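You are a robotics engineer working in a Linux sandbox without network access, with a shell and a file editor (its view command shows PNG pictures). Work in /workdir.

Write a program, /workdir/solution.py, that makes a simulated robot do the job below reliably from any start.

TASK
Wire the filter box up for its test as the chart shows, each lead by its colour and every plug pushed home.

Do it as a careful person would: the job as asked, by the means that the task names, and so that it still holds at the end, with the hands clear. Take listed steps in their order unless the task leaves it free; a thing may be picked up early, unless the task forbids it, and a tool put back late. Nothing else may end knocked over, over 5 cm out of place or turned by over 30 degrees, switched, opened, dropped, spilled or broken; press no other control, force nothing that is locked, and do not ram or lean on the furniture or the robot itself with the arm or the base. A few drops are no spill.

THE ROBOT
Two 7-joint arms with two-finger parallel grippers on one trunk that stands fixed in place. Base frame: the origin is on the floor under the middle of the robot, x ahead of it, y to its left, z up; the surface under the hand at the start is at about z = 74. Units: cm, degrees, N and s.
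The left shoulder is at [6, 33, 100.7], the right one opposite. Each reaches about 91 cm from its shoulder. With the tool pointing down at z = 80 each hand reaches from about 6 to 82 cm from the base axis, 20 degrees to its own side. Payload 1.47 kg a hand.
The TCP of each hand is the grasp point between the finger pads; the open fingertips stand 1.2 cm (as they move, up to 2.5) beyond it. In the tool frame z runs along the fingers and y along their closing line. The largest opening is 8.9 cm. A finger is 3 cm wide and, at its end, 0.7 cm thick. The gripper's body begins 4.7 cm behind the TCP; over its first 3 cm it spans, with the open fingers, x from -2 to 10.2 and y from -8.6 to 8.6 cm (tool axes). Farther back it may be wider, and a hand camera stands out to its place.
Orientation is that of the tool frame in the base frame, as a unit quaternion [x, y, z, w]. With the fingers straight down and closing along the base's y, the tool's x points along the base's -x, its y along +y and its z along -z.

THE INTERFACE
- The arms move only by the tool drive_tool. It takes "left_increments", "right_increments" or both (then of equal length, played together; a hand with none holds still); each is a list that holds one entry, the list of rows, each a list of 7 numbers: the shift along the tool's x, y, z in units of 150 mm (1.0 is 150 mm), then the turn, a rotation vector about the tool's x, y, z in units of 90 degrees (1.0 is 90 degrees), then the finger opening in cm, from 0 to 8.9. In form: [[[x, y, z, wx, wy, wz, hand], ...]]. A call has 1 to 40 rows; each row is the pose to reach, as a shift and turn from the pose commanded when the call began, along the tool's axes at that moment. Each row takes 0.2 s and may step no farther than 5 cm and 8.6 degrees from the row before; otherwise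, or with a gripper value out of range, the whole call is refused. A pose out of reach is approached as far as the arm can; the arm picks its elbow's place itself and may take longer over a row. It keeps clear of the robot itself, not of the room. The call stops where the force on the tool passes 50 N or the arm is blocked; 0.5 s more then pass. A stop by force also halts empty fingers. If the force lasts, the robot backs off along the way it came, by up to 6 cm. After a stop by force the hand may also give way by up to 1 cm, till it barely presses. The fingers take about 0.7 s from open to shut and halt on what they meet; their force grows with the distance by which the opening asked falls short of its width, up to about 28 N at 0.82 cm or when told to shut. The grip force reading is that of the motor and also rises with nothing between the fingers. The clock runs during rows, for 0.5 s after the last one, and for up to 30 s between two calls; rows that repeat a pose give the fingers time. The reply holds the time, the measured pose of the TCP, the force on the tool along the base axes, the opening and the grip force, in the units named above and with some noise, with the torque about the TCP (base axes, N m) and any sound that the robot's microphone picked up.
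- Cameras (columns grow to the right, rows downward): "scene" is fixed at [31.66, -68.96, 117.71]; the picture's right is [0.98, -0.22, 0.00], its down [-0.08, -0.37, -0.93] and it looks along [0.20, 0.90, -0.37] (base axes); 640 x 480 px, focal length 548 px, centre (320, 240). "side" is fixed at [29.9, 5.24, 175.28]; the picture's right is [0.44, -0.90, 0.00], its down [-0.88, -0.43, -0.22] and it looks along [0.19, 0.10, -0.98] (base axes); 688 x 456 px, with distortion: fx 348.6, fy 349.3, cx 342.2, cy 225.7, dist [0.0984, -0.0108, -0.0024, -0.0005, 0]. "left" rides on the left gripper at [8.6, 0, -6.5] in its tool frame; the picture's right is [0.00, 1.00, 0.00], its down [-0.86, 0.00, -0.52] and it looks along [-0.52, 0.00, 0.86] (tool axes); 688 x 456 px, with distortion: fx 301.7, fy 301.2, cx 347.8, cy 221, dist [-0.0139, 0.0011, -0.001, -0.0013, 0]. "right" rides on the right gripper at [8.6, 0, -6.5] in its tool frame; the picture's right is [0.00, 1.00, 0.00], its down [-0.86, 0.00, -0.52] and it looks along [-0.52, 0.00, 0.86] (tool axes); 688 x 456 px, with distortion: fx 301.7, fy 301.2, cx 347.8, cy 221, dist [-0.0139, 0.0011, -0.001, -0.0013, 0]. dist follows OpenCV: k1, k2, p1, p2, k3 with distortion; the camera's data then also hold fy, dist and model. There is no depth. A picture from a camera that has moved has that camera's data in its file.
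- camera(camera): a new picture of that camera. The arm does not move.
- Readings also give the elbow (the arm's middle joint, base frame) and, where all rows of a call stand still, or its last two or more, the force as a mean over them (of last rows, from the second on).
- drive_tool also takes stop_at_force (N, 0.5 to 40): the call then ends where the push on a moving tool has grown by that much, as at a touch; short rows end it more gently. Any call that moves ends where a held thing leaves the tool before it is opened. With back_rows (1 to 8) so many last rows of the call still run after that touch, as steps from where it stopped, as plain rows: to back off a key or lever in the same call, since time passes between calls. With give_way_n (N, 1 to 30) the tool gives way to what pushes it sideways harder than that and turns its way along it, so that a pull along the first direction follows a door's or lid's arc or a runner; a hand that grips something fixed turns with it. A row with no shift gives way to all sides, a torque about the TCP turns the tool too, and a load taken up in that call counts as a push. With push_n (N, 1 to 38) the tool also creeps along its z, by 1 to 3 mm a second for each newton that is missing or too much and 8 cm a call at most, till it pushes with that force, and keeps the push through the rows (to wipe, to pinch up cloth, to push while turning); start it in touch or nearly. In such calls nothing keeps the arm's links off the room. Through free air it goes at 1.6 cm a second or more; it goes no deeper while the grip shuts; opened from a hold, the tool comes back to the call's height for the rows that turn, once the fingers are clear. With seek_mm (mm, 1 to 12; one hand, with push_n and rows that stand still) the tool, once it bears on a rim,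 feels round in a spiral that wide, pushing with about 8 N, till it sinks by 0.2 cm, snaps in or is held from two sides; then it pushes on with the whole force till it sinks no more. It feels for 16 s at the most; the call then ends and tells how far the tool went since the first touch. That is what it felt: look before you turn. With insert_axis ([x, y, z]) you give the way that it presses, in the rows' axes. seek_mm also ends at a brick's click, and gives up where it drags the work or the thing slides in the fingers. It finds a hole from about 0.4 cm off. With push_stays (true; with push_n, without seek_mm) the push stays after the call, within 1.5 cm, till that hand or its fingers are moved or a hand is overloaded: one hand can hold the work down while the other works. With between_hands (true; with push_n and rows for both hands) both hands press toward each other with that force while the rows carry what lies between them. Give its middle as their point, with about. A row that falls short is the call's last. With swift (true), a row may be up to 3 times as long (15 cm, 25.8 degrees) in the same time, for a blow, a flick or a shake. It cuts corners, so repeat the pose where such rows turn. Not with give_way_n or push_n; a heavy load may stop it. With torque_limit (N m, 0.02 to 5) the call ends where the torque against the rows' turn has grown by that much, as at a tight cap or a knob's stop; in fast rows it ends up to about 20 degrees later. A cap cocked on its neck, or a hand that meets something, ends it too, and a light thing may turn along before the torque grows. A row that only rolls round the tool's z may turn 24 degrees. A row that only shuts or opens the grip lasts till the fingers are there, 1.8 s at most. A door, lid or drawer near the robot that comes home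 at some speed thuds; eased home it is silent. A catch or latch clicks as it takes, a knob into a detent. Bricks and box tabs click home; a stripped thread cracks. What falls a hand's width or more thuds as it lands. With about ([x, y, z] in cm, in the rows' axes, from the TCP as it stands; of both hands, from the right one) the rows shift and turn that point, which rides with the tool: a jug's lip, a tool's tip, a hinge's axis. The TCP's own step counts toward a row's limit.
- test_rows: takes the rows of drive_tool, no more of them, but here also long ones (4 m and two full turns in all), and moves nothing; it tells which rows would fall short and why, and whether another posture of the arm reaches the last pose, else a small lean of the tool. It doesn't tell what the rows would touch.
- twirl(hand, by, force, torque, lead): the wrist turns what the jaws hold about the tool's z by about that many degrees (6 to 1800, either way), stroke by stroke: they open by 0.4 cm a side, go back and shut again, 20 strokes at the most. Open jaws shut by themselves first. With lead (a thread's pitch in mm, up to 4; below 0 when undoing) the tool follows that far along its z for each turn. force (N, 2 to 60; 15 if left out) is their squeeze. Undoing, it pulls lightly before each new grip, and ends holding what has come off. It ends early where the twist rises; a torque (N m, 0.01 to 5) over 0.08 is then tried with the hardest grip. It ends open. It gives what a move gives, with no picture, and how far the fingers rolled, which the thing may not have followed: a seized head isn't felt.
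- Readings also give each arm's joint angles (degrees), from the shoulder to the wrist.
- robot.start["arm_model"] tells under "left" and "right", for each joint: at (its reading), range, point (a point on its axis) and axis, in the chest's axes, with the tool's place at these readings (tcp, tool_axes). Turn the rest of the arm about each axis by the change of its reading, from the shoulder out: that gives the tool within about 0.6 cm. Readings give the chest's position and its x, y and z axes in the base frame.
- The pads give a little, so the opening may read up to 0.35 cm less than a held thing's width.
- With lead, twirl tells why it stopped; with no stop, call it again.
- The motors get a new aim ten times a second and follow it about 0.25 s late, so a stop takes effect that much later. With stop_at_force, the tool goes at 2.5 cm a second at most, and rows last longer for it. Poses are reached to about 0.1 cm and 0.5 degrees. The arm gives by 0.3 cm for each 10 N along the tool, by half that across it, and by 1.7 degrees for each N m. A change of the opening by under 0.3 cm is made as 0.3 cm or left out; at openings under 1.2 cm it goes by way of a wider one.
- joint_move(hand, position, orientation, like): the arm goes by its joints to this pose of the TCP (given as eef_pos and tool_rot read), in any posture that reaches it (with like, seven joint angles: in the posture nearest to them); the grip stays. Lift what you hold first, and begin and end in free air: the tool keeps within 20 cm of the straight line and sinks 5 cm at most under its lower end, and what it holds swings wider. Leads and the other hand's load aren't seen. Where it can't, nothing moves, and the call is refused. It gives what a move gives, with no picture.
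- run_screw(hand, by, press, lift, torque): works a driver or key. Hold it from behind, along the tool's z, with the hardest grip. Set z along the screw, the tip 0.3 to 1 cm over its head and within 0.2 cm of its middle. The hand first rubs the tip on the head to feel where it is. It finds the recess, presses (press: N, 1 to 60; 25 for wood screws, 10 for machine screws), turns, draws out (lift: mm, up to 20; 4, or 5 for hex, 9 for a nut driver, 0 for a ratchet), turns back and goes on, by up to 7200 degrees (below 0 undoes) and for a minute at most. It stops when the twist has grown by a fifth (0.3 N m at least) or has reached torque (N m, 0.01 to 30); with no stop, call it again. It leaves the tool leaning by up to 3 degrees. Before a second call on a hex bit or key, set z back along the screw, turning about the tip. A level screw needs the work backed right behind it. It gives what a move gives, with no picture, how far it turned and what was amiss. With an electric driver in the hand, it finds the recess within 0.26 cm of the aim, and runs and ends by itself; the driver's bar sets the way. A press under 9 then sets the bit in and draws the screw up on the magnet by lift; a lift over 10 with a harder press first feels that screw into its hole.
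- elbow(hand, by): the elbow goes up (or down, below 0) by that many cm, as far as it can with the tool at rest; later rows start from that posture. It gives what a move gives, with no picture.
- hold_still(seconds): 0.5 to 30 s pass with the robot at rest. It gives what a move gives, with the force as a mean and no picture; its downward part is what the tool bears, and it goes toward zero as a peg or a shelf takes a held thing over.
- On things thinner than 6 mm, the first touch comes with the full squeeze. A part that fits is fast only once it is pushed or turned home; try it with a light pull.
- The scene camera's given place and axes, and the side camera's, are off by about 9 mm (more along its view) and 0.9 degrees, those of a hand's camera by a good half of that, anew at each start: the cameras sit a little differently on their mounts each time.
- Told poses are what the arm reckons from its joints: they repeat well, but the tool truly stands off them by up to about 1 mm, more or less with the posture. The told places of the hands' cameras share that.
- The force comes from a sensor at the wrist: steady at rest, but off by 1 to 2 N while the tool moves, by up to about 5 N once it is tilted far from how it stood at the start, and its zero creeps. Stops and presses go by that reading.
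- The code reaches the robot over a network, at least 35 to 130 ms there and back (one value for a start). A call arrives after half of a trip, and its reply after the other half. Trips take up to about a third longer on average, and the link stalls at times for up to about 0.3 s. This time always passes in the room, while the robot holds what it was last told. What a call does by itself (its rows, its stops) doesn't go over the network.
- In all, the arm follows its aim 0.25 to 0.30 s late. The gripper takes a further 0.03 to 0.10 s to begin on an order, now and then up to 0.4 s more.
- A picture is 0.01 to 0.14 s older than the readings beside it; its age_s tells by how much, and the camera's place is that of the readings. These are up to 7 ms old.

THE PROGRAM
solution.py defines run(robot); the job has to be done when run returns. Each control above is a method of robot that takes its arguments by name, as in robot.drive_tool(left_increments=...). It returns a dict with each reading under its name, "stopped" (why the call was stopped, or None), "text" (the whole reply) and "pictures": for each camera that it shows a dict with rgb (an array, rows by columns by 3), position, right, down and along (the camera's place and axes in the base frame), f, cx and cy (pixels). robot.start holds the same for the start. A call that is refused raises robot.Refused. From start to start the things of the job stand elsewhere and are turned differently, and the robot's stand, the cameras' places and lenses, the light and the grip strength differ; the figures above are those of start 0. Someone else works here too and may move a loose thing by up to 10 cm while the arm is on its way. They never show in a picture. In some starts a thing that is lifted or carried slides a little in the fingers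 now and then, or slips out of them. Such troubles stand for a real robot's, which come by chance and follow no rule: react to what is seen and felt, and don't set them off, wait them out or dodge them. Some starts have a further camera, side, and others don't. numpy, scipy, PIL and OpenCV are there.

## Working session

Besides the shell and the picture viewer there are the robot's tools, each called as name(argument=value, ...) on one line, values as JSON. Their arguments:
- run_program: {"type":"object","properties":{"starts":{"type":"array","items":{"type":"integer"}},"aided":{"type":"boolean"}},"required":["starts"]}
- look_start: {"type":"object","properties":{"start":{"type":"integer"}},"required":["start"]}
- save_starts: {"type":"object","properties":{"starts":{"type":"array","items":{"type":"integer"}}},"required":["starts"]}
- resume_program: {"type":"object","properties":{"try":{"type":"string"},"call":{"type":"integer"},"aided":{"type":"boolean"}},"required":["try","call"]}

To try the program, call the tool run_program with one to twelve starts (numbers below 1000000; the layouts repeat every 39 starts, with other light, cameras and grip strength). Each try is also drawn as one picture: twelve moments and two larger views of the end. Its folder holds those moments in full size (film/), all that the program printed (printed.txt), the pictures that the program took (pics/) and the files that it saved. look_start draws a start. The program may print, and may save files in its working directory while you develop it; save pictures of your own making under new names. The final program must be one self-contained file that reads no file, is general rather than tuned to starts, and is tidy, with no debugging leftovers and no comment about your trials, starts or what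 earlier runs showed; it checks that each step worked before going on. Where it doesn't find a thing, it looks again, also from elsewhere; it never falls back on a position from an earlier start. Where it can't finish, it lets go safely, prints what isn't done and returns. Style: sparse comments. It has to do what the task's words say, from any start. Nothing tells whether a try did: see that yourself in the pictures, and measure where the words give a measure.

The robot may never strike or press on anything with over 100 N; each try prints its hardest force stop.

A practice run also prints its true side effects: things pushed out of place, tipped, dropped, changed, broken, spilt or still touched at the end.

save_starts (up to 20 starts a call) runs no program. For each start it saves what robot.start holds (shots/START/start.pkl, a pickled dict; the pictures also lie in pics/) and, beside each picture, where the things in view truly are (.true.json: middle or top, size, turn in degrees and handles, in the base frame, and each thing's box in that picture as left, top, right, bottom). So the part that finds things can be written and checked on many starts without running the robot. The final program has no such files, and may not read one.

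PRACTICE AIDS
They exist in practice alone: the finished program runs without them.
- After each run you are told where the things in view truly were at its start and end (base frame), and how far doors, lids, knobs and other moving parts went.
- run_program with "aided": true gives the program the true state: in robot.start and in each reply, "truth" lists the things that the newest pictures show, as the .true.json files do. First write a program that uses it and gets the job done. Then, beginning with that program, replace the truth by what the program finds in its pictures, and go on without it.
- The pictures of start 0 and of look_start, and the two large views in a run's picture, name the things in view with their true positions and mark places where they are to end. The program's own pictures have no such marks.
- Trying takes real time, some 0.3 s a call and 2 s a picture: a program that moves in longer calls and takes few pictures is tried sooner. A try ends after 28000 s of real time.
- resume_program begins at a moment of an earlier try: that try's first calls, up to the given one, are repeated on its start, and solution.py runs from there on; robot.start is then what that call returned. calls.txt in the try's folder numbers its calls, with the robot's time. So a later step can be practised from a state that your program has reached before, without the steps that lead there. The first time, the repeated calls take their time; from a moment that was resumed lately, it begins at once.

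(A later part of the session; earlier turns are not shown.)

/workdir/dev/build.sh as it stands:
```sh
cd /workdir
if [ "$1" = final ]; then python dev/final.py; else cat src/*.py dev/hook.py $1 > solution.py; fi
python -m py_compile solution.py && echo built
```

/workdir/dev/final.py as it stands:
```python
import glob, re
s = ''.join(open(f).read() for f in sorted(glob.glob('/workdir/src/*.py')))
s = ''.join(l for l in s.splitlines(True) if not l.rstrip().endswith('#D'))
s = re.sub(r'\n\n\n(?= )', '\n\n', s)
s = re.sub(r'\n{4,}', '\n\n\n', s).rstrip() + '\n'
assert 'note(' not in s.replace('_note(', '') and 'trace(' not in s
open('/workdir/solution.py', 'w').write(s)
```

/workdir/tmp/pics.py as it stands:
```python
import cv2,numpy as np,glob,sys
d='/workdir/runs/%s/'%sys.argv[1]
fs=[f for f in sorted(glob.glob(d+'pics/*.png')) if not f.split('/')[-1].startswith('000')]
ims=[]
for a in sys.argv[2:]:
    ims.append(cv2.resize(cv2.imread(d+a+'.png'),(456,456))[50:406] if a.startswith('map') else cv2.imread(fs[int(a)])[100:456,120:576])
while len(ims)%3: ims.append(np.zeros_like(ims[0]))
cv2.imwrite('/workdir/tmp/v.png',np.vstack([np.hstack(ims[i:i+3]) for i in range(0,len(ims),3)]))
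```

run_program(starts=[3008,3009,3010,3011,3012,3013])

```text
start 3008: the program ran to its end; ended at 741 s after 393 calls; force stops 1, the hardest at 50 N; side effects: none; picture: runs/040_start3008/film.png
truly, at the start (base frame, cm): red lead middle [40.4, 12.9, 74.3]; red plug middle [51.2, 19.5, 74.7], turned -75.0 degrees; red plug middle [53.0, 12.6, 74.7], turned -75.0 degrees; yellow lead middle [41.9, -11.1, 74.4]; yellow plug middle [50.5, -2.0, 74.7], turned -64.0 degrees; yellow plug middle [54.9, -8.0, 74.7], turned -62.0 degrees; green lead middle [34.4, -13.0, 74.3]; green plug middle [46.9, -10.7, 74.7], turned -95.0 degrees; green plug middle [46.6, -17.7, 74.7], turned -94.0 degrees; blue lead middle [37.0, -26.1, 74.3]; blue plug middle [49.7, -24.1, 74.7], turned -97.0 degrees; blue plug middle [48.9, -31.2, 74.7], turned -97.0 degrees; power unit middle [67.6, 17.1, 78.2], turned -90.0 degrees; filter box middle [68.0, 4.0, 77.7], turned -90.0 degrees; signal generator middle [67.5, -32.5, 78.7], turned -90.0 degrees; oscilloscope middle [67.5, -14.0, 80.7], turned -90.0 degrees
truly, at the end (base frame, cm): red lead middle [48.6, 12.4, 76.2]; red plug middle [60.3, 17.0, 78.2], turned -89.0 degrees; red plug middle [60.7, 8.7, 78.2], turned -90.0 degrees; yellow lead middle [48.9, -1.9, 75.9]; yellow plug middle [60.9, 4.0, 78.2], turned -90.0 degrees; yellow plug middle [60.9, -8.4, 78.2], turned -90.0 degrees; green lead middle [50.7, -14.7, 76.4]; green plug middle [60.9, -0.8, 78.2], turned -90.0 degrees; green plug middle [60.9, -28.5, 78.2], turned -90.0 degrees; blue lead middle [49.0, -27.4, 76.0]; blue plug middle [60.8, -19.6, 78.2], turned -90.0 degrees; blue plug middle [60.8, -35.5, 78.2], turned -90.0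 degrees; signal generator middle [67.6, -32.5, 78.7], turned -90.0 degrees; filter box middle [68.1, 4.0, 77.7], turned -90.0 degrees; oscilloscope middle [67.6, -14.0, 80.7], turned -90.0 degrees; power unit middle [67.7, 17.1, 78.2], turned -90.0 degrees
END {'==': 12, 'drag ': 3, 'part ': 1, 'press gap': 11, 'put back': 2, 'regrip': 4, 'seek': 1, 'left in': 4}

start 3009: the program ran to its end; ended at 765 s after 398 calls; force stops 0; side effects: none; picture: runs/040_start3009/film.png
truly, at the start (base frame, cm): red lead middle [33.6, 24.2, 74.3]; red plug middle [45.3, 29.1, 74.7], turned -84.0 degrees; red plug middle [46.0, 21.9, 74.7], turned -84.0 degrees; yellow lead middle [34.8, 4.9, 74.3]; yellow plug middle [47.2, 8.7, 74.7], turned -90.0 degrees; yellow plug middle [47.2, 1.5, 74.7], turned -90.0 degrees; green lead middle [36.5, -9.1, 74.3]; green plug middle [47.9, -3.2, 74.7], turned -79.0 degrees; green plug middle [49.4, -10.2, 74.7], turned -79.0 degrees; blue lead middle [27.7, -22.1, 74.2]; blue plug middle [40.1, -18.5, 74.7], turned -90.0 degrees; blue plug middle [40.1, -25.7, 74.7], turned -90.0 degrees; oscilloscope middle [62.5, -4.0, 80.7], turned -90.0 degrees; signal generator middle [62.5, -22.5, 78.7], turned -90.0 degrees; filter box middle [63.0, 14.0, 77.7], turned -90.0 degrees; power unit middle [63.0, 26.5, 78.2], turned -90.0 degrees
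truly, at the end (base frame, cm): red lead middle [43.7, 22.2, 76.1]; red plug middle [55.6, 26.5, 78.2], turned -90.0 degrees; red plug middle [55.7, 18.8, 78.2], turned -90.0 degrees; yellow lead middle [43.9, 7.6, 76.0]; yellow plug middle [55.9, 14.0, 78.2], turned -90.0 degrees; yellow plug middle [55.9, 1.6, 78.2], turned -90.0 degrees; green lead middle [45.8, -4.6, 76.2]; green plug middle [55.9, 9.2, 78.2], turned -90.0 degrees; green plug middle [55.9, -18.5, 78.2], turned -90.0 degrees; blue lead middle [44.1, -17.7, 76.1]; blue plug middle [55.9, -9.6, 78.2], turned -90.0 degrees; blue plug middle [55.9, -25.5, 78.2], turned -90.0 degrees; signal generator middle [62.6, -22.5, 78.7], turned -90.0 degrees; filter box middle [63.1, 14.0, 77.7], turned -90.0 degrees; oscilloscope middle [62.6, -4.0, 80.7], turned -90.0 degrees; power unit middle [63.1, 26.5, 78.2], turned -90.0 degrees
END {'==': 10, 'drag ': 1, 'press gap': 14, 'put back': 1, 'regrip': 1, 'left in': 3, 'felt': 4}

start 3010: the program ran to its end; ended at 738 s after 401 calls; force stops 0; side effects: none; picture: runs/040_start3010/film.png
truly, at the start (base frame, cm): red lead middle [35.3, 20.3, 74.3]; red plug middle [48.0, 20.0, 74.7], turned -108.0 degrees; red plug middle [45.8, 13.1, 74.7], turned -108.0 degrees; yellow lead middle [34.9, 6.8, 74.3]; yellow plug middle [47.5, 4.2, 74.7], turned -118.0 degrees; yellow plug middle [44.1, -2.2, 74.7], turned -118.0 degrees; green lead middle [33.7, -14.0, 74.4]; green plug middle [44.9, -8.0, 74.7], turned -78.0 degrees; green plug middle [46.6, -14.9, 74.7], turned -78.0 degrees; blue lead middle [30.7, -18.4, 74.4]; blue plug middle [43.6, -22.0, 74.7], turned -119.0 degrees; blue plug middle [39.0, -27.5, 74.7],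 turned -119.0 degrees; power unit middle [63.0, 21.5, 78.2], turned -90.0 degrees; filter box middle [63.0, 9.0, 77.7], turned -90.0 degrees; oscilloscope middle [62.5, -9.0, 80.7], turned -90.0 degrees; signal generator middle [62.5, -27.5, 78.7], turned -90.0 degrees
truly, at the end (base frame, cm): red lead middle [43.7, 17.3, 76.2]; red plug middle [55.5, 21.5, 78.3], turned -90.0 degrees; red plug middle [55.7, 13.8, 78.2], turned -90.0 degrees; yellow lead middle [43.9, 2.7, 76.0]; yellow plug middle [55.9, 9.0, 78.2], turned -90.0 degrees; yellow plug middle [55.9, -3.4, 78.2], turned -90.0 degrees; green lead middle [45.7, -9.6, 76.5]; green plug middle [55.9, 4.2, 78.2], turned -90.0 degrees; green plug middle [55.9, -23.4, 78.2], turned -91.0 degrees; blue lead middle [44.0, -22.3, 76.0]; blue plug middle [55.8, -14.5, 78.2], turned -91.0 degrees; blue plug middle [55.8, -30.5, 78.2], turned -90.0 degrees; signal generator middle [62.6, -27.5, 78.7], turned -90.0 degrees; filter box middle [63.1, 9.0, 77.7], turned -90.0 degrees; oscilloscope middle [62.6, -9.0, 80.7], turned -90.0 degrees; power unit middle [63.0, 21.5, 78.2], turned -90.0 degrees
END {'==': 12, 'drag ': 4, 'press gap': 11, 'put back': 3, 'regrip': 4, 'seek': 1, 'left in': 4}

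start 3011: the program ran to its end; ended at 700 s after 377 calls; force stops 0; side effects: none; picture: runs/040_start3011/film.png
truly, at the start (base frame, cm): red lead middle [33.8, 11.8, 74.4]; red plug middle [46.1, 16.9, 74.7], turned -80.0 degrees; red plug middle [45.4, 10.3, 74.7], turned -76.0 degrees; yellow lead middle [38.5, 2.3, 74.4]; yellow plug middle [51.3, 0.6, 74.7], turned -114.0 degrees; yellow plug middle [48.4, -6.0, 74.7], turned -115.0 degrees; green lead middle [37.8, -19.3, 74.3]; green plug middle [50.7, -18.5, 74.7], turned -103.0 degrees; green plug middle [49.1, -25.5, 74.7], turned -103.0 degrees; blue lead middle [32.5, -38.5, 74.3]; blue plug middle [44.0, -32.6, 74.7], turned -79.0 degrees; blue plug middle [45.4, -39.7, 74.7], turned -79.0 degrees; oscilloscope middle [62.5, -14.0, 80.7], turned -90.0 degrees; signal generator middle [62.5, -32.5, 78.7], turned -90.0 degrees; power unit middle [62.0, 17.4, 78.2], turned -87.0 degrees; filter box middle [63.0, 4.0, 77.7], turned -90.0 degrees
truly, at the end (base frame, cm): red lead middle [43.6, 10.9, 76.0]; red plug middle [54.8, 17.0, 78.2], turned -87.0 degrees; red plug middle [55.7, 8.8, 78.2], turned -90.0 degrees; yellow lead middle [44.2, -0.1, 76.0]; yellow plug middle [55.9, 4.0, 78.2], turned -90.0 degrees; yellow plug middle [55.8, -8.4, 78.2], turned -90.0 degrees; green lead middle [45.8, -14.6, 76.1]; green plug middle [55.9, -0.8, 78.2], turned -90.0 degrees; green plug middle [55.9, -28.4, 78.2], turned -91.0 degrees; blue lead middle [44.0, -27.6, 76.0]; blue plug middle [55.8, -19.6, 78.2], turned -90.0 degrees; blue plug middle [55.8, -35.4, 78.2], turned -90.0 degrees; signal generator middle [62.6, -32.5, 78.7], turned -90.0 degrees; filter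 box middle [63.1, 4.0, 77.7], turned -90.0 degrees; power unit middle [62.2, 17.4, 78.2], turned -87.0 degrees; oscilloscope middle [62.6, -14.0, 80.7], turned -90.0 degrees
END {'==': 11, 'drag ': 3, 'part ': 1, 'press gap': 11, 'put back': 1, 'regrip': 3, 'left in': 4, 'felt': 2}

start 3012: the program ran to its end; ended at 749 s after 404 calls; force stops 0; side effects: none; picture: runs/040_start3012/film.png
truly, at the start (base frame, cm): red lead middle [37.0, 29.0, 74.3]; red plug middle [48.9, 33.5, 74.7], turned -86.0 degrees; red plug middle [49.4, 26.4, 74.7], turned -86.0 degrees; yellow lead middle [32.2, 13.0, 74.4]; yellow plug middle [43.1, 20.7, 74.7], turned -69.0 degrees; yellow plug middle [44.5, 13.9, 74.7], turned -70.0 degrees; green lead middle [34.0, 5.5, 74.4]; green plug middle [46.7, 7.5, 74.7], turned -97.0 degrees; green plug middle [45.9, 0.3, 74.7], turned -99.0 degrees; blue lead middle [24.9, -10.3, 74.0]; blue plug middle [37.7, -10.3, 74.7], turned -106.0 degrees; blue plug middle [35.7, -17.2, 74.7], turned -106.0 degrees; oscilloscope middle [62.6, 1.0, 80.7], turned -90.0 degrees; signal generator middle [62.5, -17.5, 78.7], turned -90.0 degrees; power unit middle [60.9, 33.5, 78.2], turned -77.0 degrees; filter box middle [63.0, 19.0, 77.7], turned -90.0 degrees
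truly, at the end (base frame, cm): red lead middle [43.0, 25.4, 76.1]; red plug middle [53.7, 31.7, 78.2], turned -77.0 degrees; red plug middle [55.7, 23.3, 78.2], turned -90.0 degrees; yellow lead middle [43.9, 12.6, 76.1]; yellow plug middle [55.9, 18.5, 78.2], turned -90.0 degrees; yellow plug middle [55.9, 6.6, 78.2], turned -90.0 degrees; green lead middle [45.7, 0.2, 76.2]; green plug middle [55.9, 13.7, 78.2], turned -90.0 degrees; green plug middle [55.9, -13.5, 78.2], turned -90.0 degrees; blue lead middle [44.1, -12.8, 75.9]; blue plug middle [55.9, -4.6, 78.2], turned -90.0 degrees; blue plug middle [55.9, -20.5, 78.2], turned -90.0 degrees; power unit middle [60.9, 33.5, 78.2], turned -77.0 degrees; signal generator middle [62.6, -17.5, 78.7], turned -90.0 degrees; filter box middle [63.1, 18.5, 77.7], turned -90.0 degrees; oscilloscope middle [62.7, 1.0, 80.7], turned -90.0 degrees
END {'==': 10, 'drag ': 2, 'part ': 1, 'press gap': 15, 'put back': 1, 'regrip': 2, 'seek': 1, 'left in': 4, 'felt': 3}

start 3013: the program ran to its end; ended at 629 s after 348 calls; force stops 0; side effects: none; picture: runs/040_start3013/film.png
truly, at the start (base frame, cm): red lead middle [48.4, 22.1, 74.3]; red plug middle [61.0, 23.8, 74.7], turned -99.0 degrees; red plug middle [59.9, 16.7, 74.7], turned -99.0 degrees; yellow lead middle [45.8, 1.6, 74.3]; yellow plug middle [56.9, 8.2, 74.7], turned -75.0 degrees; yellow plug middle [58.7, 1.2, 74.7], turned -75.0 degrees; green lead middle [41.3, -10.3, 74.3]; green plug middle [54.2, -9.8, 74.7], turned -104.0 degrees; green plug middle [52.4, -16.8, 74.7], turned -104.0 degrees; blue lead middle [41.6, -25.4, 74.3]; blue plug middle [54.4, -23.9, 74.7], turned -99.0 degrees; blue plug middle [53.3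, -31.0, 74.7], turned -99.0 degrees
truly, at the end (base frame, cm): red lead middle [53.8, 17.9, 76.1]; red plug middle [65.6, 21.6, 78.2], turned -90.0 degrees; red plug middle [65.7, 13.7, 78.2], turned -89.0 degrees; yellow lead middle [53.9, 2.5, 76.0]; yellow plug middle [65.9, 8.9, 78.2], turned -89.0 degrees; yellow plug middle [65.9, -3.4, 78.2], turned -90.0 degrees; green lead middle [55.7, -9.7, 76.4]; green plug middle [65.9, 4.1, 78.2], turned -90.0 degrees; green plug middle [65.9, -23.5, 78.2], turned -90.0 degrees; blue lead middle [54.1, -22.4, 76.0]; blue plug middle [65.9, -14.6, 78.2], turned -90.0 degrees; blue plug middle [65.9, -30.5, 78.2], turned -90.0 degrees; signal generator middle [72.6, -27.5, 78.7], turned -90.0 degrees; filter box middle [73.1, 9.0, 77.7], turned -90.0 degrees; oscilloscope middle [72.6, -9.0, 80.7], turned -90.0 degrees; power unit middle [73.1, 21.6, 78.2], turned -91.0 degrees
END {'==': 10, 'drag ': 1, 'press gap': 11, 'put back': 1, 'regrip': 1, 'seek': 1, 'left in': 3, 'felt': 1}
```

```bash
cd /workdir; for s in 09 11 12 13; do echo == $s; grep -E "weak|left in|press|felt|went since" runs/040_start30$s/notes.txt | grep -B3 -E "felt" | cut -c1-140; done; echo; grep -n -B12 -A6 -E "passed|50 N|force on the tool (passes|reached|went)" runs/040_start3008/notes.txt | grep -v -E "loose|rank|hands" | cut -c1-230 | head -50;  cat runs/040_start3008/printed.txt
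```

```text
== 09
[92|22] press gap 0.55 [ 56.47 -25.55  78.27] y0 p0.0 m0.94 
[101|22] pressed [ 0.33  0.06 -0.04]  [-3.7  0.3  0.8]
[118|22]   > r the right tool went since the first touch: [0.18, -0.01, 0.3]
[118|22] felt [0.53 0.03 0.27]  [-4.9  4.3 -7.9]
--
[295|42] press gap 0.76 [56.28 26.59 78.3 ] y0 p0.0 m0.92 
[304|42] pressed [ 0.2  -0.03 -0.29]  [ 3.3 -3.8  0.6]
[321|42]   > l the left tool went since the first touch: [0.15, -0.08, 0.56]
[321|42] felt [ 0.35 -0.13  0.3 ]  [-6.2 -1.9  0.1]
[333|44] press gap 0.81 [56.23 26.72 78.31] y0 p0.0 m0.89 
[342|44] pressed [ 0.4   0.05 -0.03]  [-0.1 -0.5  0.5]
[360|44]   > l the left tool went since the first touch: [0.1, -0.06, -0.4]
[360|44] felt [ 1.63 -0.07 -0.44]  [-8.6 -3.   4.5]
--
[496|60] press gap 0.83 [56.37 -9.61 78.25] y0 p0.0 m0.94 
[505|60] pressed [ 0.3   0.07 -0.01]  [-1.7 -0.5  0.5]
[522|60]   > r the right tool went since the first touch: [0.19, -0.15, 0.04]
[522|60] felt [ 0.47 -0.09  0.04]  [-3.4  2.9  1.8]
== 11
[95|22] press gap 0.54 [ 56.4  -28.54  77.94] y0 p0.0 m0.94 
[104|22] pressed [0.24 0.01 0.01]  [-3.7  0.6  1.8]
[112|22]   > r the right tool went since the first touch: [0.66, 0.07, 0.23] / stopped in row 3 (right hand): it sank and bears again, or is
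[112|22] felt [0.86 0.08 0.23] heard: snap [-1.9  0.2 -1.3]
--
[400|55] press gap 0.49 [56.38 -0.95 77.93] y0 p0.0 m0.91 
[410|55] pressed [ 0.58  0.06 -0.04]  [1.5 1.9 0.3]
[416|55]   > r the right tool went since the first touch: [0.17, 0.06, 0.03] / stopped in row 3 (right hand): it sank and bears again, or is
[416|55] felt [ 0.75  0.13 -0.01] heard: snap [1.1 1.7 0.2]
== 12
[386|57] press gap 0.81 [56.41 24.01 78.  ] y0 p0.0 m0.94 
[395|57] pressed [ 0.27 -0.03 -0.22]  [ 1.2  1.  -0.8]
[412|57]   > l the left tool went since the first touch: [0.07, -0.09, 0.2]
[412|57] felt [ 0.34 -0.13 -0.05]  [-1.3 -1.5 -1.3]
[422|59] press gap 0.66 [56.56 23.87 78.02] y0 p0.0 m0.95 
[430|59] pressed [ 0.14 -0.09 -0.14]  [ 0.8  0.8 -0.4]
[447|59]   > l the left tool went since the first touch: [0.01, -0.35, 0.1]
[447|59] felt [ 0.16 -0.46 -0.03]  [-6.7 -4.4 -0.6]
[456|61] press gap 0.63 [56.6  23.65 78.03] y0 p0.0 m0.92 
[465|61] pressed [ 0.13  0.01 -0.09]  [-1.5  0.2  0.6]
[482|61]   > l the left tool went since the first touch: [0.2, -0.22, 0.44]
[482|61] felt [ 0.31 -0.2   0.36]  [-7.2  1.3 -2.9]
== 13
[312|48] press gap 0.71 [66.25 21.39 78.14] y0 p0.0 m0.94 
[321|48] pressed [ 0.42 -0.04 -0.27]  [1.  1.5 0.3]
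[335|48]   > l the left tool went since the first touch: [0.8, 0.38, 0.53] / stopped in row 3 (left hand): it sank and bears again, or is he
[335|48] felt [1.22 0.36 0.27] heard: snap [-1.4  1.7 -0.9]

103-[291|40] NOT YET ('supply', '9V')
107-[293|41] == ('filter', 'IN') green [48.3 -9.3 74.8] -16 right ('filter', 'IN')
108-[296|41] travel right [46. -9. 85.] as is 2.0 best 0.1 [  83.99   -8.97  -46.07  127.37  -23.7    52.23 -112.41]
110-[301|42] hover [48.22 -9.22 74.81] y-15 p0.0 m0.92 
111-[308|44] solid [48.3  -9.21 74.61] y-14 p-2.0 m0.90 
112-[308|44] grip c3.6 turn 0 open 3.5 behind 1.9 screened 1 firm 0
113-[318|44] part [ 0.04 -0.06  1.14] [-0.6  0.2 -0.2]
114-[320|44] down [-0.02  0.04 -0.04] [-0.5 -0.1  0.2]
115:[322|44]   > r stopped in row 2 (right hand): the force on the tool passed its limit at 50 N (the readings are from after the stop); the commanded pose is now the measured one
116-[326|44] drag [6.1 5.1 0.1] 0.2 [-0.8 -0.3 -0.2]
117-[328|45] regrip 1.5 0.2 [54.08 -3.95 74.81] y-6 p0.0 m0.61 
118-[332|46] shut w1.41 [-1.71  0.03  3.07] behind 1.81 [54.   -3.98 74.66] y-6 p-5.5 m0.48 
119-[333|47] regrip 1.7 0.2 [53.9  -3.72 74.81] y0 p0.0 m0.58 
120-[343|47] NOT YET ('filter', 'IN')
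END {'==': 12, 'drag ': 3, 'part ': 1, 'press gap': 11, 'put back': 2, 'regrip': 4, 'seek': 1, 'left in': 4}
```

```bash
cd /workdir; grep -l "passed its limit" runs/*/notes.txt | tr '\n' ' '; grep -h "passed its limit" runs/0[2-4]*/notes.txt | cut -c1-120; python tmp/pics.py 040_start3008 42 43 44 map44 45 46
```

```text
runs/016_start2/notes.txt runs/023_start395/notes.txt runs/040_start3008/notes.txt [249|40]   > r stopped in row 2 (right hand): the force on the tool passed its limit at 50 N (the readings are from afte
[322|44]   > r stopped in row 2 (right hand): the force on the tool passed its limit at 50 N (the readings are from afte
```

View /workdir/tmp/v.png

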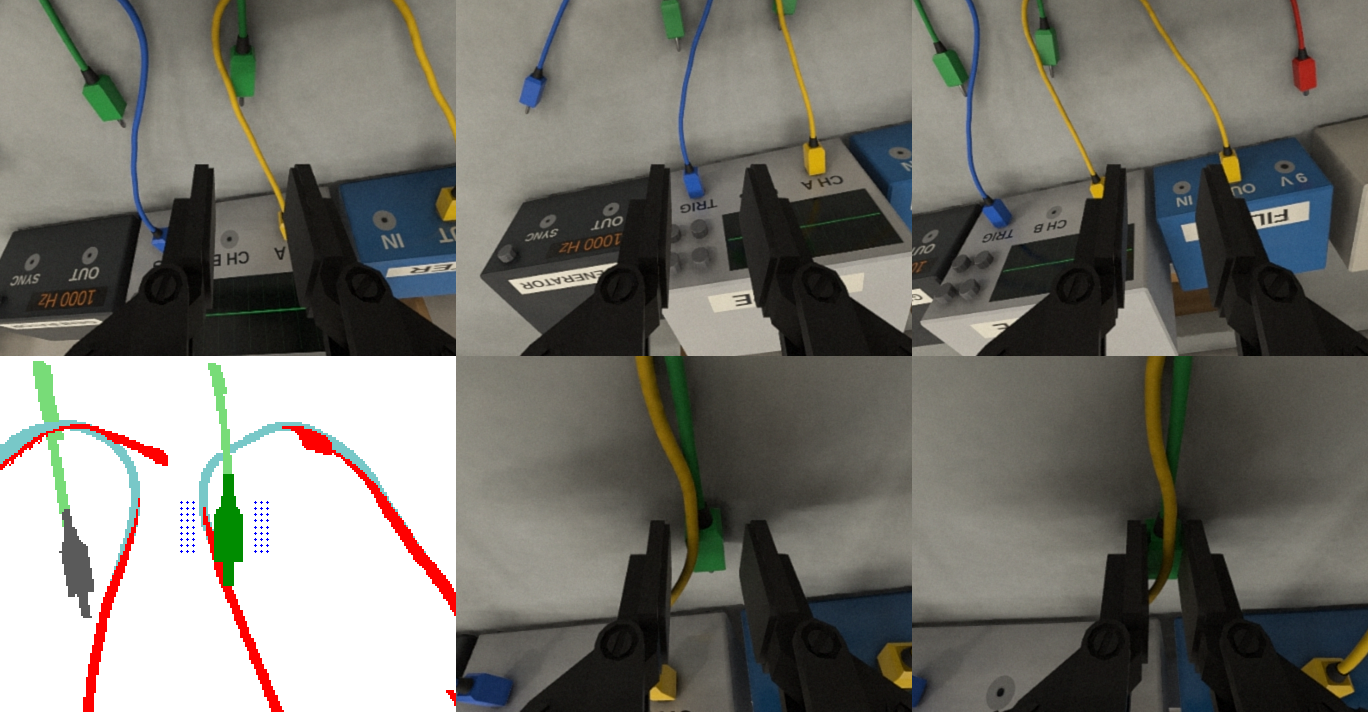

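```bash
cd /workdir; grep -c -E "left the tool|thud|BOX MOVED|hover None" runs/03[2-6]*/notes.txt | grep -v ":0"; bash dev/build.sh final; wc -l solution.py; python -m pyflakes solution.py 2>&1 | head; awk 'length>120 {print FILENAME": "FNR": "length}' solution.py; grep -n "#" solution.py | grep -v -- "-----" | cut -c1-170
```

```text
runs/032_start2003/notes.txt:15
runs/034_start2016/notes.txt:4
built
1630 solution.py
python3.13: No module named pyflakes
solution.py: 525: 124
solution.py: 626: 150
solution.py: 697: 122
solution.py: 807: 122
solution.py: 808: 125
solution.py: 861: 126
solution.py: 879: 128
solution.py: 880: 124
solution.py: 890: 126
solution.py: 974: 121
solution.py: 1016: 123
solution.py: 1056: 128
solution.py: 1559: 124
solution.py: 1563: 126
13:# Sockets are given by their offset to the left of the panel's middle; shades are of panel, ring and hole.
777:# behind: from the plug's face back to the fingertips' middle. A screened grip has a hanging lead in its way;
778:# with a firm one, the plug can be lifted and pushed home.
940:    # ---- where things are
983:    # ---- getting to know the bench
1040:            # While places are rough, a socket could be taken for its neighbour, so only whole rows count.
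1171:    # ---- choosing
1271:    # ---- taking a plug
1303:            # Coming shut from the side, the fingers push the lead away; between them it would catch on a pad.
1337:            # A gripped plug is midway between the fingers, which shows the camera's remaining error.
1398:    # ---- plugging in
1431:            # A camera that sits off the middle sees the socket between the fingers only from a little aside.
1454:            # Drawing back a plug that sticks would drag its box along, so it is left to be gripped afresh.
1512:                    # A plug that droops jams under a straight push.
1597:                    # Handling the other leads can work a plug loose, so each gets a last push.
```

```bash
cd /workdir; cat > tmp/unused.py <<'E'
import ast, collections
src=open('/workdir/solution.py').read(); t=ast.parse(src)
loads=collections.Counter(n.id for n in ast.walk(t) if isinstance(n,ast.Name) and isinstance(n.ctx,ast.Load))
attrs=collections.Counter(n.attr for n in ast.walk(t) if isinstance(n,ast.Attribute) and isinstance(n.ctx,ast.Load))
for n in ast.walk(t):
    if isinstance(n,ast.FunctionDef):
        L={m.id for m in ast.walk(n) if isinstance(m,ast.Name) and isinstance(m.ctx,ast.Load)}
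        for m in ast.walk(n):
            if isinstance(m,ast.Name) and isinstance(m.ctx,ast.Store) and m.id not in L and m.id!='_': print('local',n.name,m.id,m.lineno)
        for a in n.args.args:
            if a.arg not in L: print('arg',n.name,a.arg)
        if not loads[n.name] and not attrs[n.name] and not n.name.startswith('__'): print('func',n.name)
    if isinstance(n,ast.Attribute) and isinstance(n.ctx,ast.Store) and not attrs[n.attr]: print('attr',n.attr,n.lineno)
    if isinstance(n,(ast.Import,ast.ImportFrom)):
        for a in n.names:
            if not loads[a.asname or a.name]: print('import',a.name)
for n in t.body:
    if isinstance(n,ast.Assign):
        for m in ast.walk(n.targets[0]):
            if isinstance(m,ast.Name) and not loads[m.id]: print('global',m.id)
E
python tmp/unused.py; awk 'length>120 {print FNR": "$0}' solution.py; sed -n 1395,1490p solution.py
```

```text
func run
func force
arg holding_pose self
arg push self
525:     """For each two leads that cross: the plugs nearest to a crossing, the upper first, and whether the leads are linked."""
626:                 + np.maximum(out - self.elbow_room + 5, 0) / 8 + np.maximum(14 - out, 0) / 3 + np.maximum(self.point[0, 2] + 18 - elbow[:, 2], 0) / 4)
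697:                 for side in (-1, 1) for thick, heights in ((1.5, (-1.4, 2.55)), (2.6, (-2.6, -1.2)), (4.0, (-4.5, -2.6)))]
807:                 points = points - (points[:, 2:] - bench) * UP - (thing.middle[2] - bench - PLUG_HALF) * (self.slant - UP)
808:                 cv2.fillConvexPoly(maps[name], cv2.convexHull(np.round(8 * self.cells(points)).astype(np.int32)), 1, shift=3)
861:                 before = self.fingertips((old.pose.position + FINGER_REACH * old.pose.axes[:, 2])[None], old.yaw, old.opening)
879:             costs = (base + abs(yaw) / 60 + sum(2 * closeness(self.gap(name, fingers), 1.5) for name in ('pinchable', 'raised'))
880:                      + sum(5 * closeness(self.gap(name, np.hstack([fingers, jaws])), 0.8) for name in ('plugs', 'foreign')))
890:         costs = 0.03 * np.linalg.norm(shifts, axis=1) + 0.04 * np.linalg.norm((self.centre + shifts - towards)[:, :2], axis=1)
974:             if not any(other.travel(place) for place in sorted(places, key=lambda place: max(other.cost([place]), 0.8))):
1016:             view = self.view_from(self.left, self.overlook(self.boxes['filter'].front[1] + aside, back, tilt), opening=8.9)
1056:             strip = grid(np.array([self.panel_x - 10, hand.pose.position[1], self.bench]), heading(90), heading(0), 40, 14, 0.5)
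1559:         hand = self.active = self.choose_hand([tip_pose(spot.at(-6) + z * UP, tool_axes(0)) for z in (8, 0)]) or self.active
1563:         shunned += [self.home(other).at(-back) for other in self.seated if self.chart[other] == colour for back in (5, 9, 13)]
        seen = fit_plug([view], self.in_room(hand, held), (0, 0.3, 0.4, 0, 6), held=True)
        return self.in_tool(hand, seen) if seen.match > 0.4 else held

    # ---- plugging in

    def holding_pose(self, held, face, yaw):
        """The tool's pose that puts the held plug's face there, pointing level along yaw."""
        natural = np.degrees(np.arctan2(held.axes[2, 0], -held.axes[0, 0]))
        axes = tool_axes(yaw, np.clip(natural, TILT - 3, TILT + 17))
        tip = held.at(pin_length(held.colour))
        return Pose(face + pin_length(held.colour) * heading(yaw) - axes @ tip, axes)

    def carry(self, hand, pose):
        """Take the held plug to a pose, over the seated ones; gives up where its lead pulls or something is met."""
        level = self.bench + SOCKET_HEIGHT + 5
        done = hand.move(raised(hand.pose, level), raised(pose, level), pose, step=1.5, stop_at_force=7)
        return done and hand.width > PLUG_HALF

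    def sight_socket(self, view, key):
        """Correct a box's place by its socket's hole, seen between the fingers."""
        box, socket = self.boxes[key[0]], self.socket(key)
        holes = find_rings(view, box.kind, socket, box.yaw, 1.3, 1.2, step=0.04, radius=0.48, least=0.75)
        if not holes:
            return False
        ahead, aside, _ = (view.hit(holes[0][1], socket[2]) - socket) @ frame(box.yaw)
        box.front += aside * heading(box.yaw + 90) + (ahead - np.clip(ahead, -0.15, 0.15)) * heading(box.yaw)
        return True

    def insert(self, hand, held, key):
        """Carry the held plug to its socket and push it in; tells whether it can be let go there."""
        box, label = self.boxes[key[0]], key[1]

        def before(gap):
            return self.holding_pose(held, box.socket(label) - gap * heading(box.yaw), box.yaw)

        def stand():
            # A camera that sits off the middle sees the socket between the fingers only from a little aside.
            return shifted(before(STAND_OFF), 0.42 * hand.mount[0] * heading(box.yaw + 90))

        measured = []
        for aside in (-3.5, 3.5, 0.0):
            if not self.carry(hand, stand()):
                return False
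            view = hand.look()
            held = self.check_hold(hand, held, view)
            if self.sight_socket(view, key) or label in measured:
                break
            if not aside or not self.carry(hand, shifted(before(STAND_OFF), [0, aside * hand.side, 9])):
                return False
            view = hand.look()
            self.follow_boxes(view, key)
            measured = measure_box(view, box, self.free_labels(box.name))
        depth = self.push(hand, before(0), heading(box.yaw), pin_length(held.colour))
        if 'snap' in hand.heard:
            box.front += (self.in_room(hand, held).face - box.socket(label)) * [1, 1, 0]
            self.seated.add(key)
        elif depth < 0.35 and hand.move(shifted(hand.pose, -3 * heading(box.yaw)), step=0.3, stop_at_force=3):
            return False
        else:
            # Drawing back a plug that sticks would drag its box along, so it is left to be gripped afresh.
            self.unsure.add(key)
        return True

    def push(self, hand, seat, ahead, pin):
        """Push straight or, where the pin meets the rim, feeling for the hole; returns how deep it is in."""
        def depth():
            return (hand.pose.position - seat.position) @ ahead + pin

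        hand.move(shifted(seat, -(pin + 0.6) * ahead), step=0.5, stop_at_force=8)
        hand.heard = ''
        free = hand.move(shifted(seat, -(pin - 0.45) * ahead), step=0.12, stop_at_force=5)
        for feeling in (False, True) if free or depth() > 0.3 else (True, False):
            if hand.width < PLUG_HALF or 'snap' in hand.heard or depth() > pin + 0.2:
                break
            if feeling:
                hand.feel_in(ahead)
            else:
                hand.move(shifted(hand.pose, (pin - depth() + 3.5) * ahead), step=0.15, stop_at_force=24)
        return depth()

    def put_back(self, hand, pose):
        self.carry(hand, shifted(pose, 2.5 * UP))
        self.lower(hand, pose.position[2])

    @staticmethod
    def let_go(hand):
        hand.stay(2, opening=float(np.clip(hand.width + 1.2, OPEN, 8.9)))
        hand.move(shifted(hand.pose, -6.5 * hand.pose.axes[:, 2]), step=2.0)

    def rise(self, hand):
        """Lift the hand from among the leads; one that has caught on a finger pad is tipped off."""
        for _ in range(2):
            if hand.move(raised(hand.pose, hand.high), step=0.5, stop_at_force=4) or not hand.readings['stopped']:
                return
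            slack = raised(shifted(hand.pose, -2 * UP), self.bench + 14)
            self.make_room(hand, [shifted(slack, aside * heading(90)) for aside in (-14, 14)])
```

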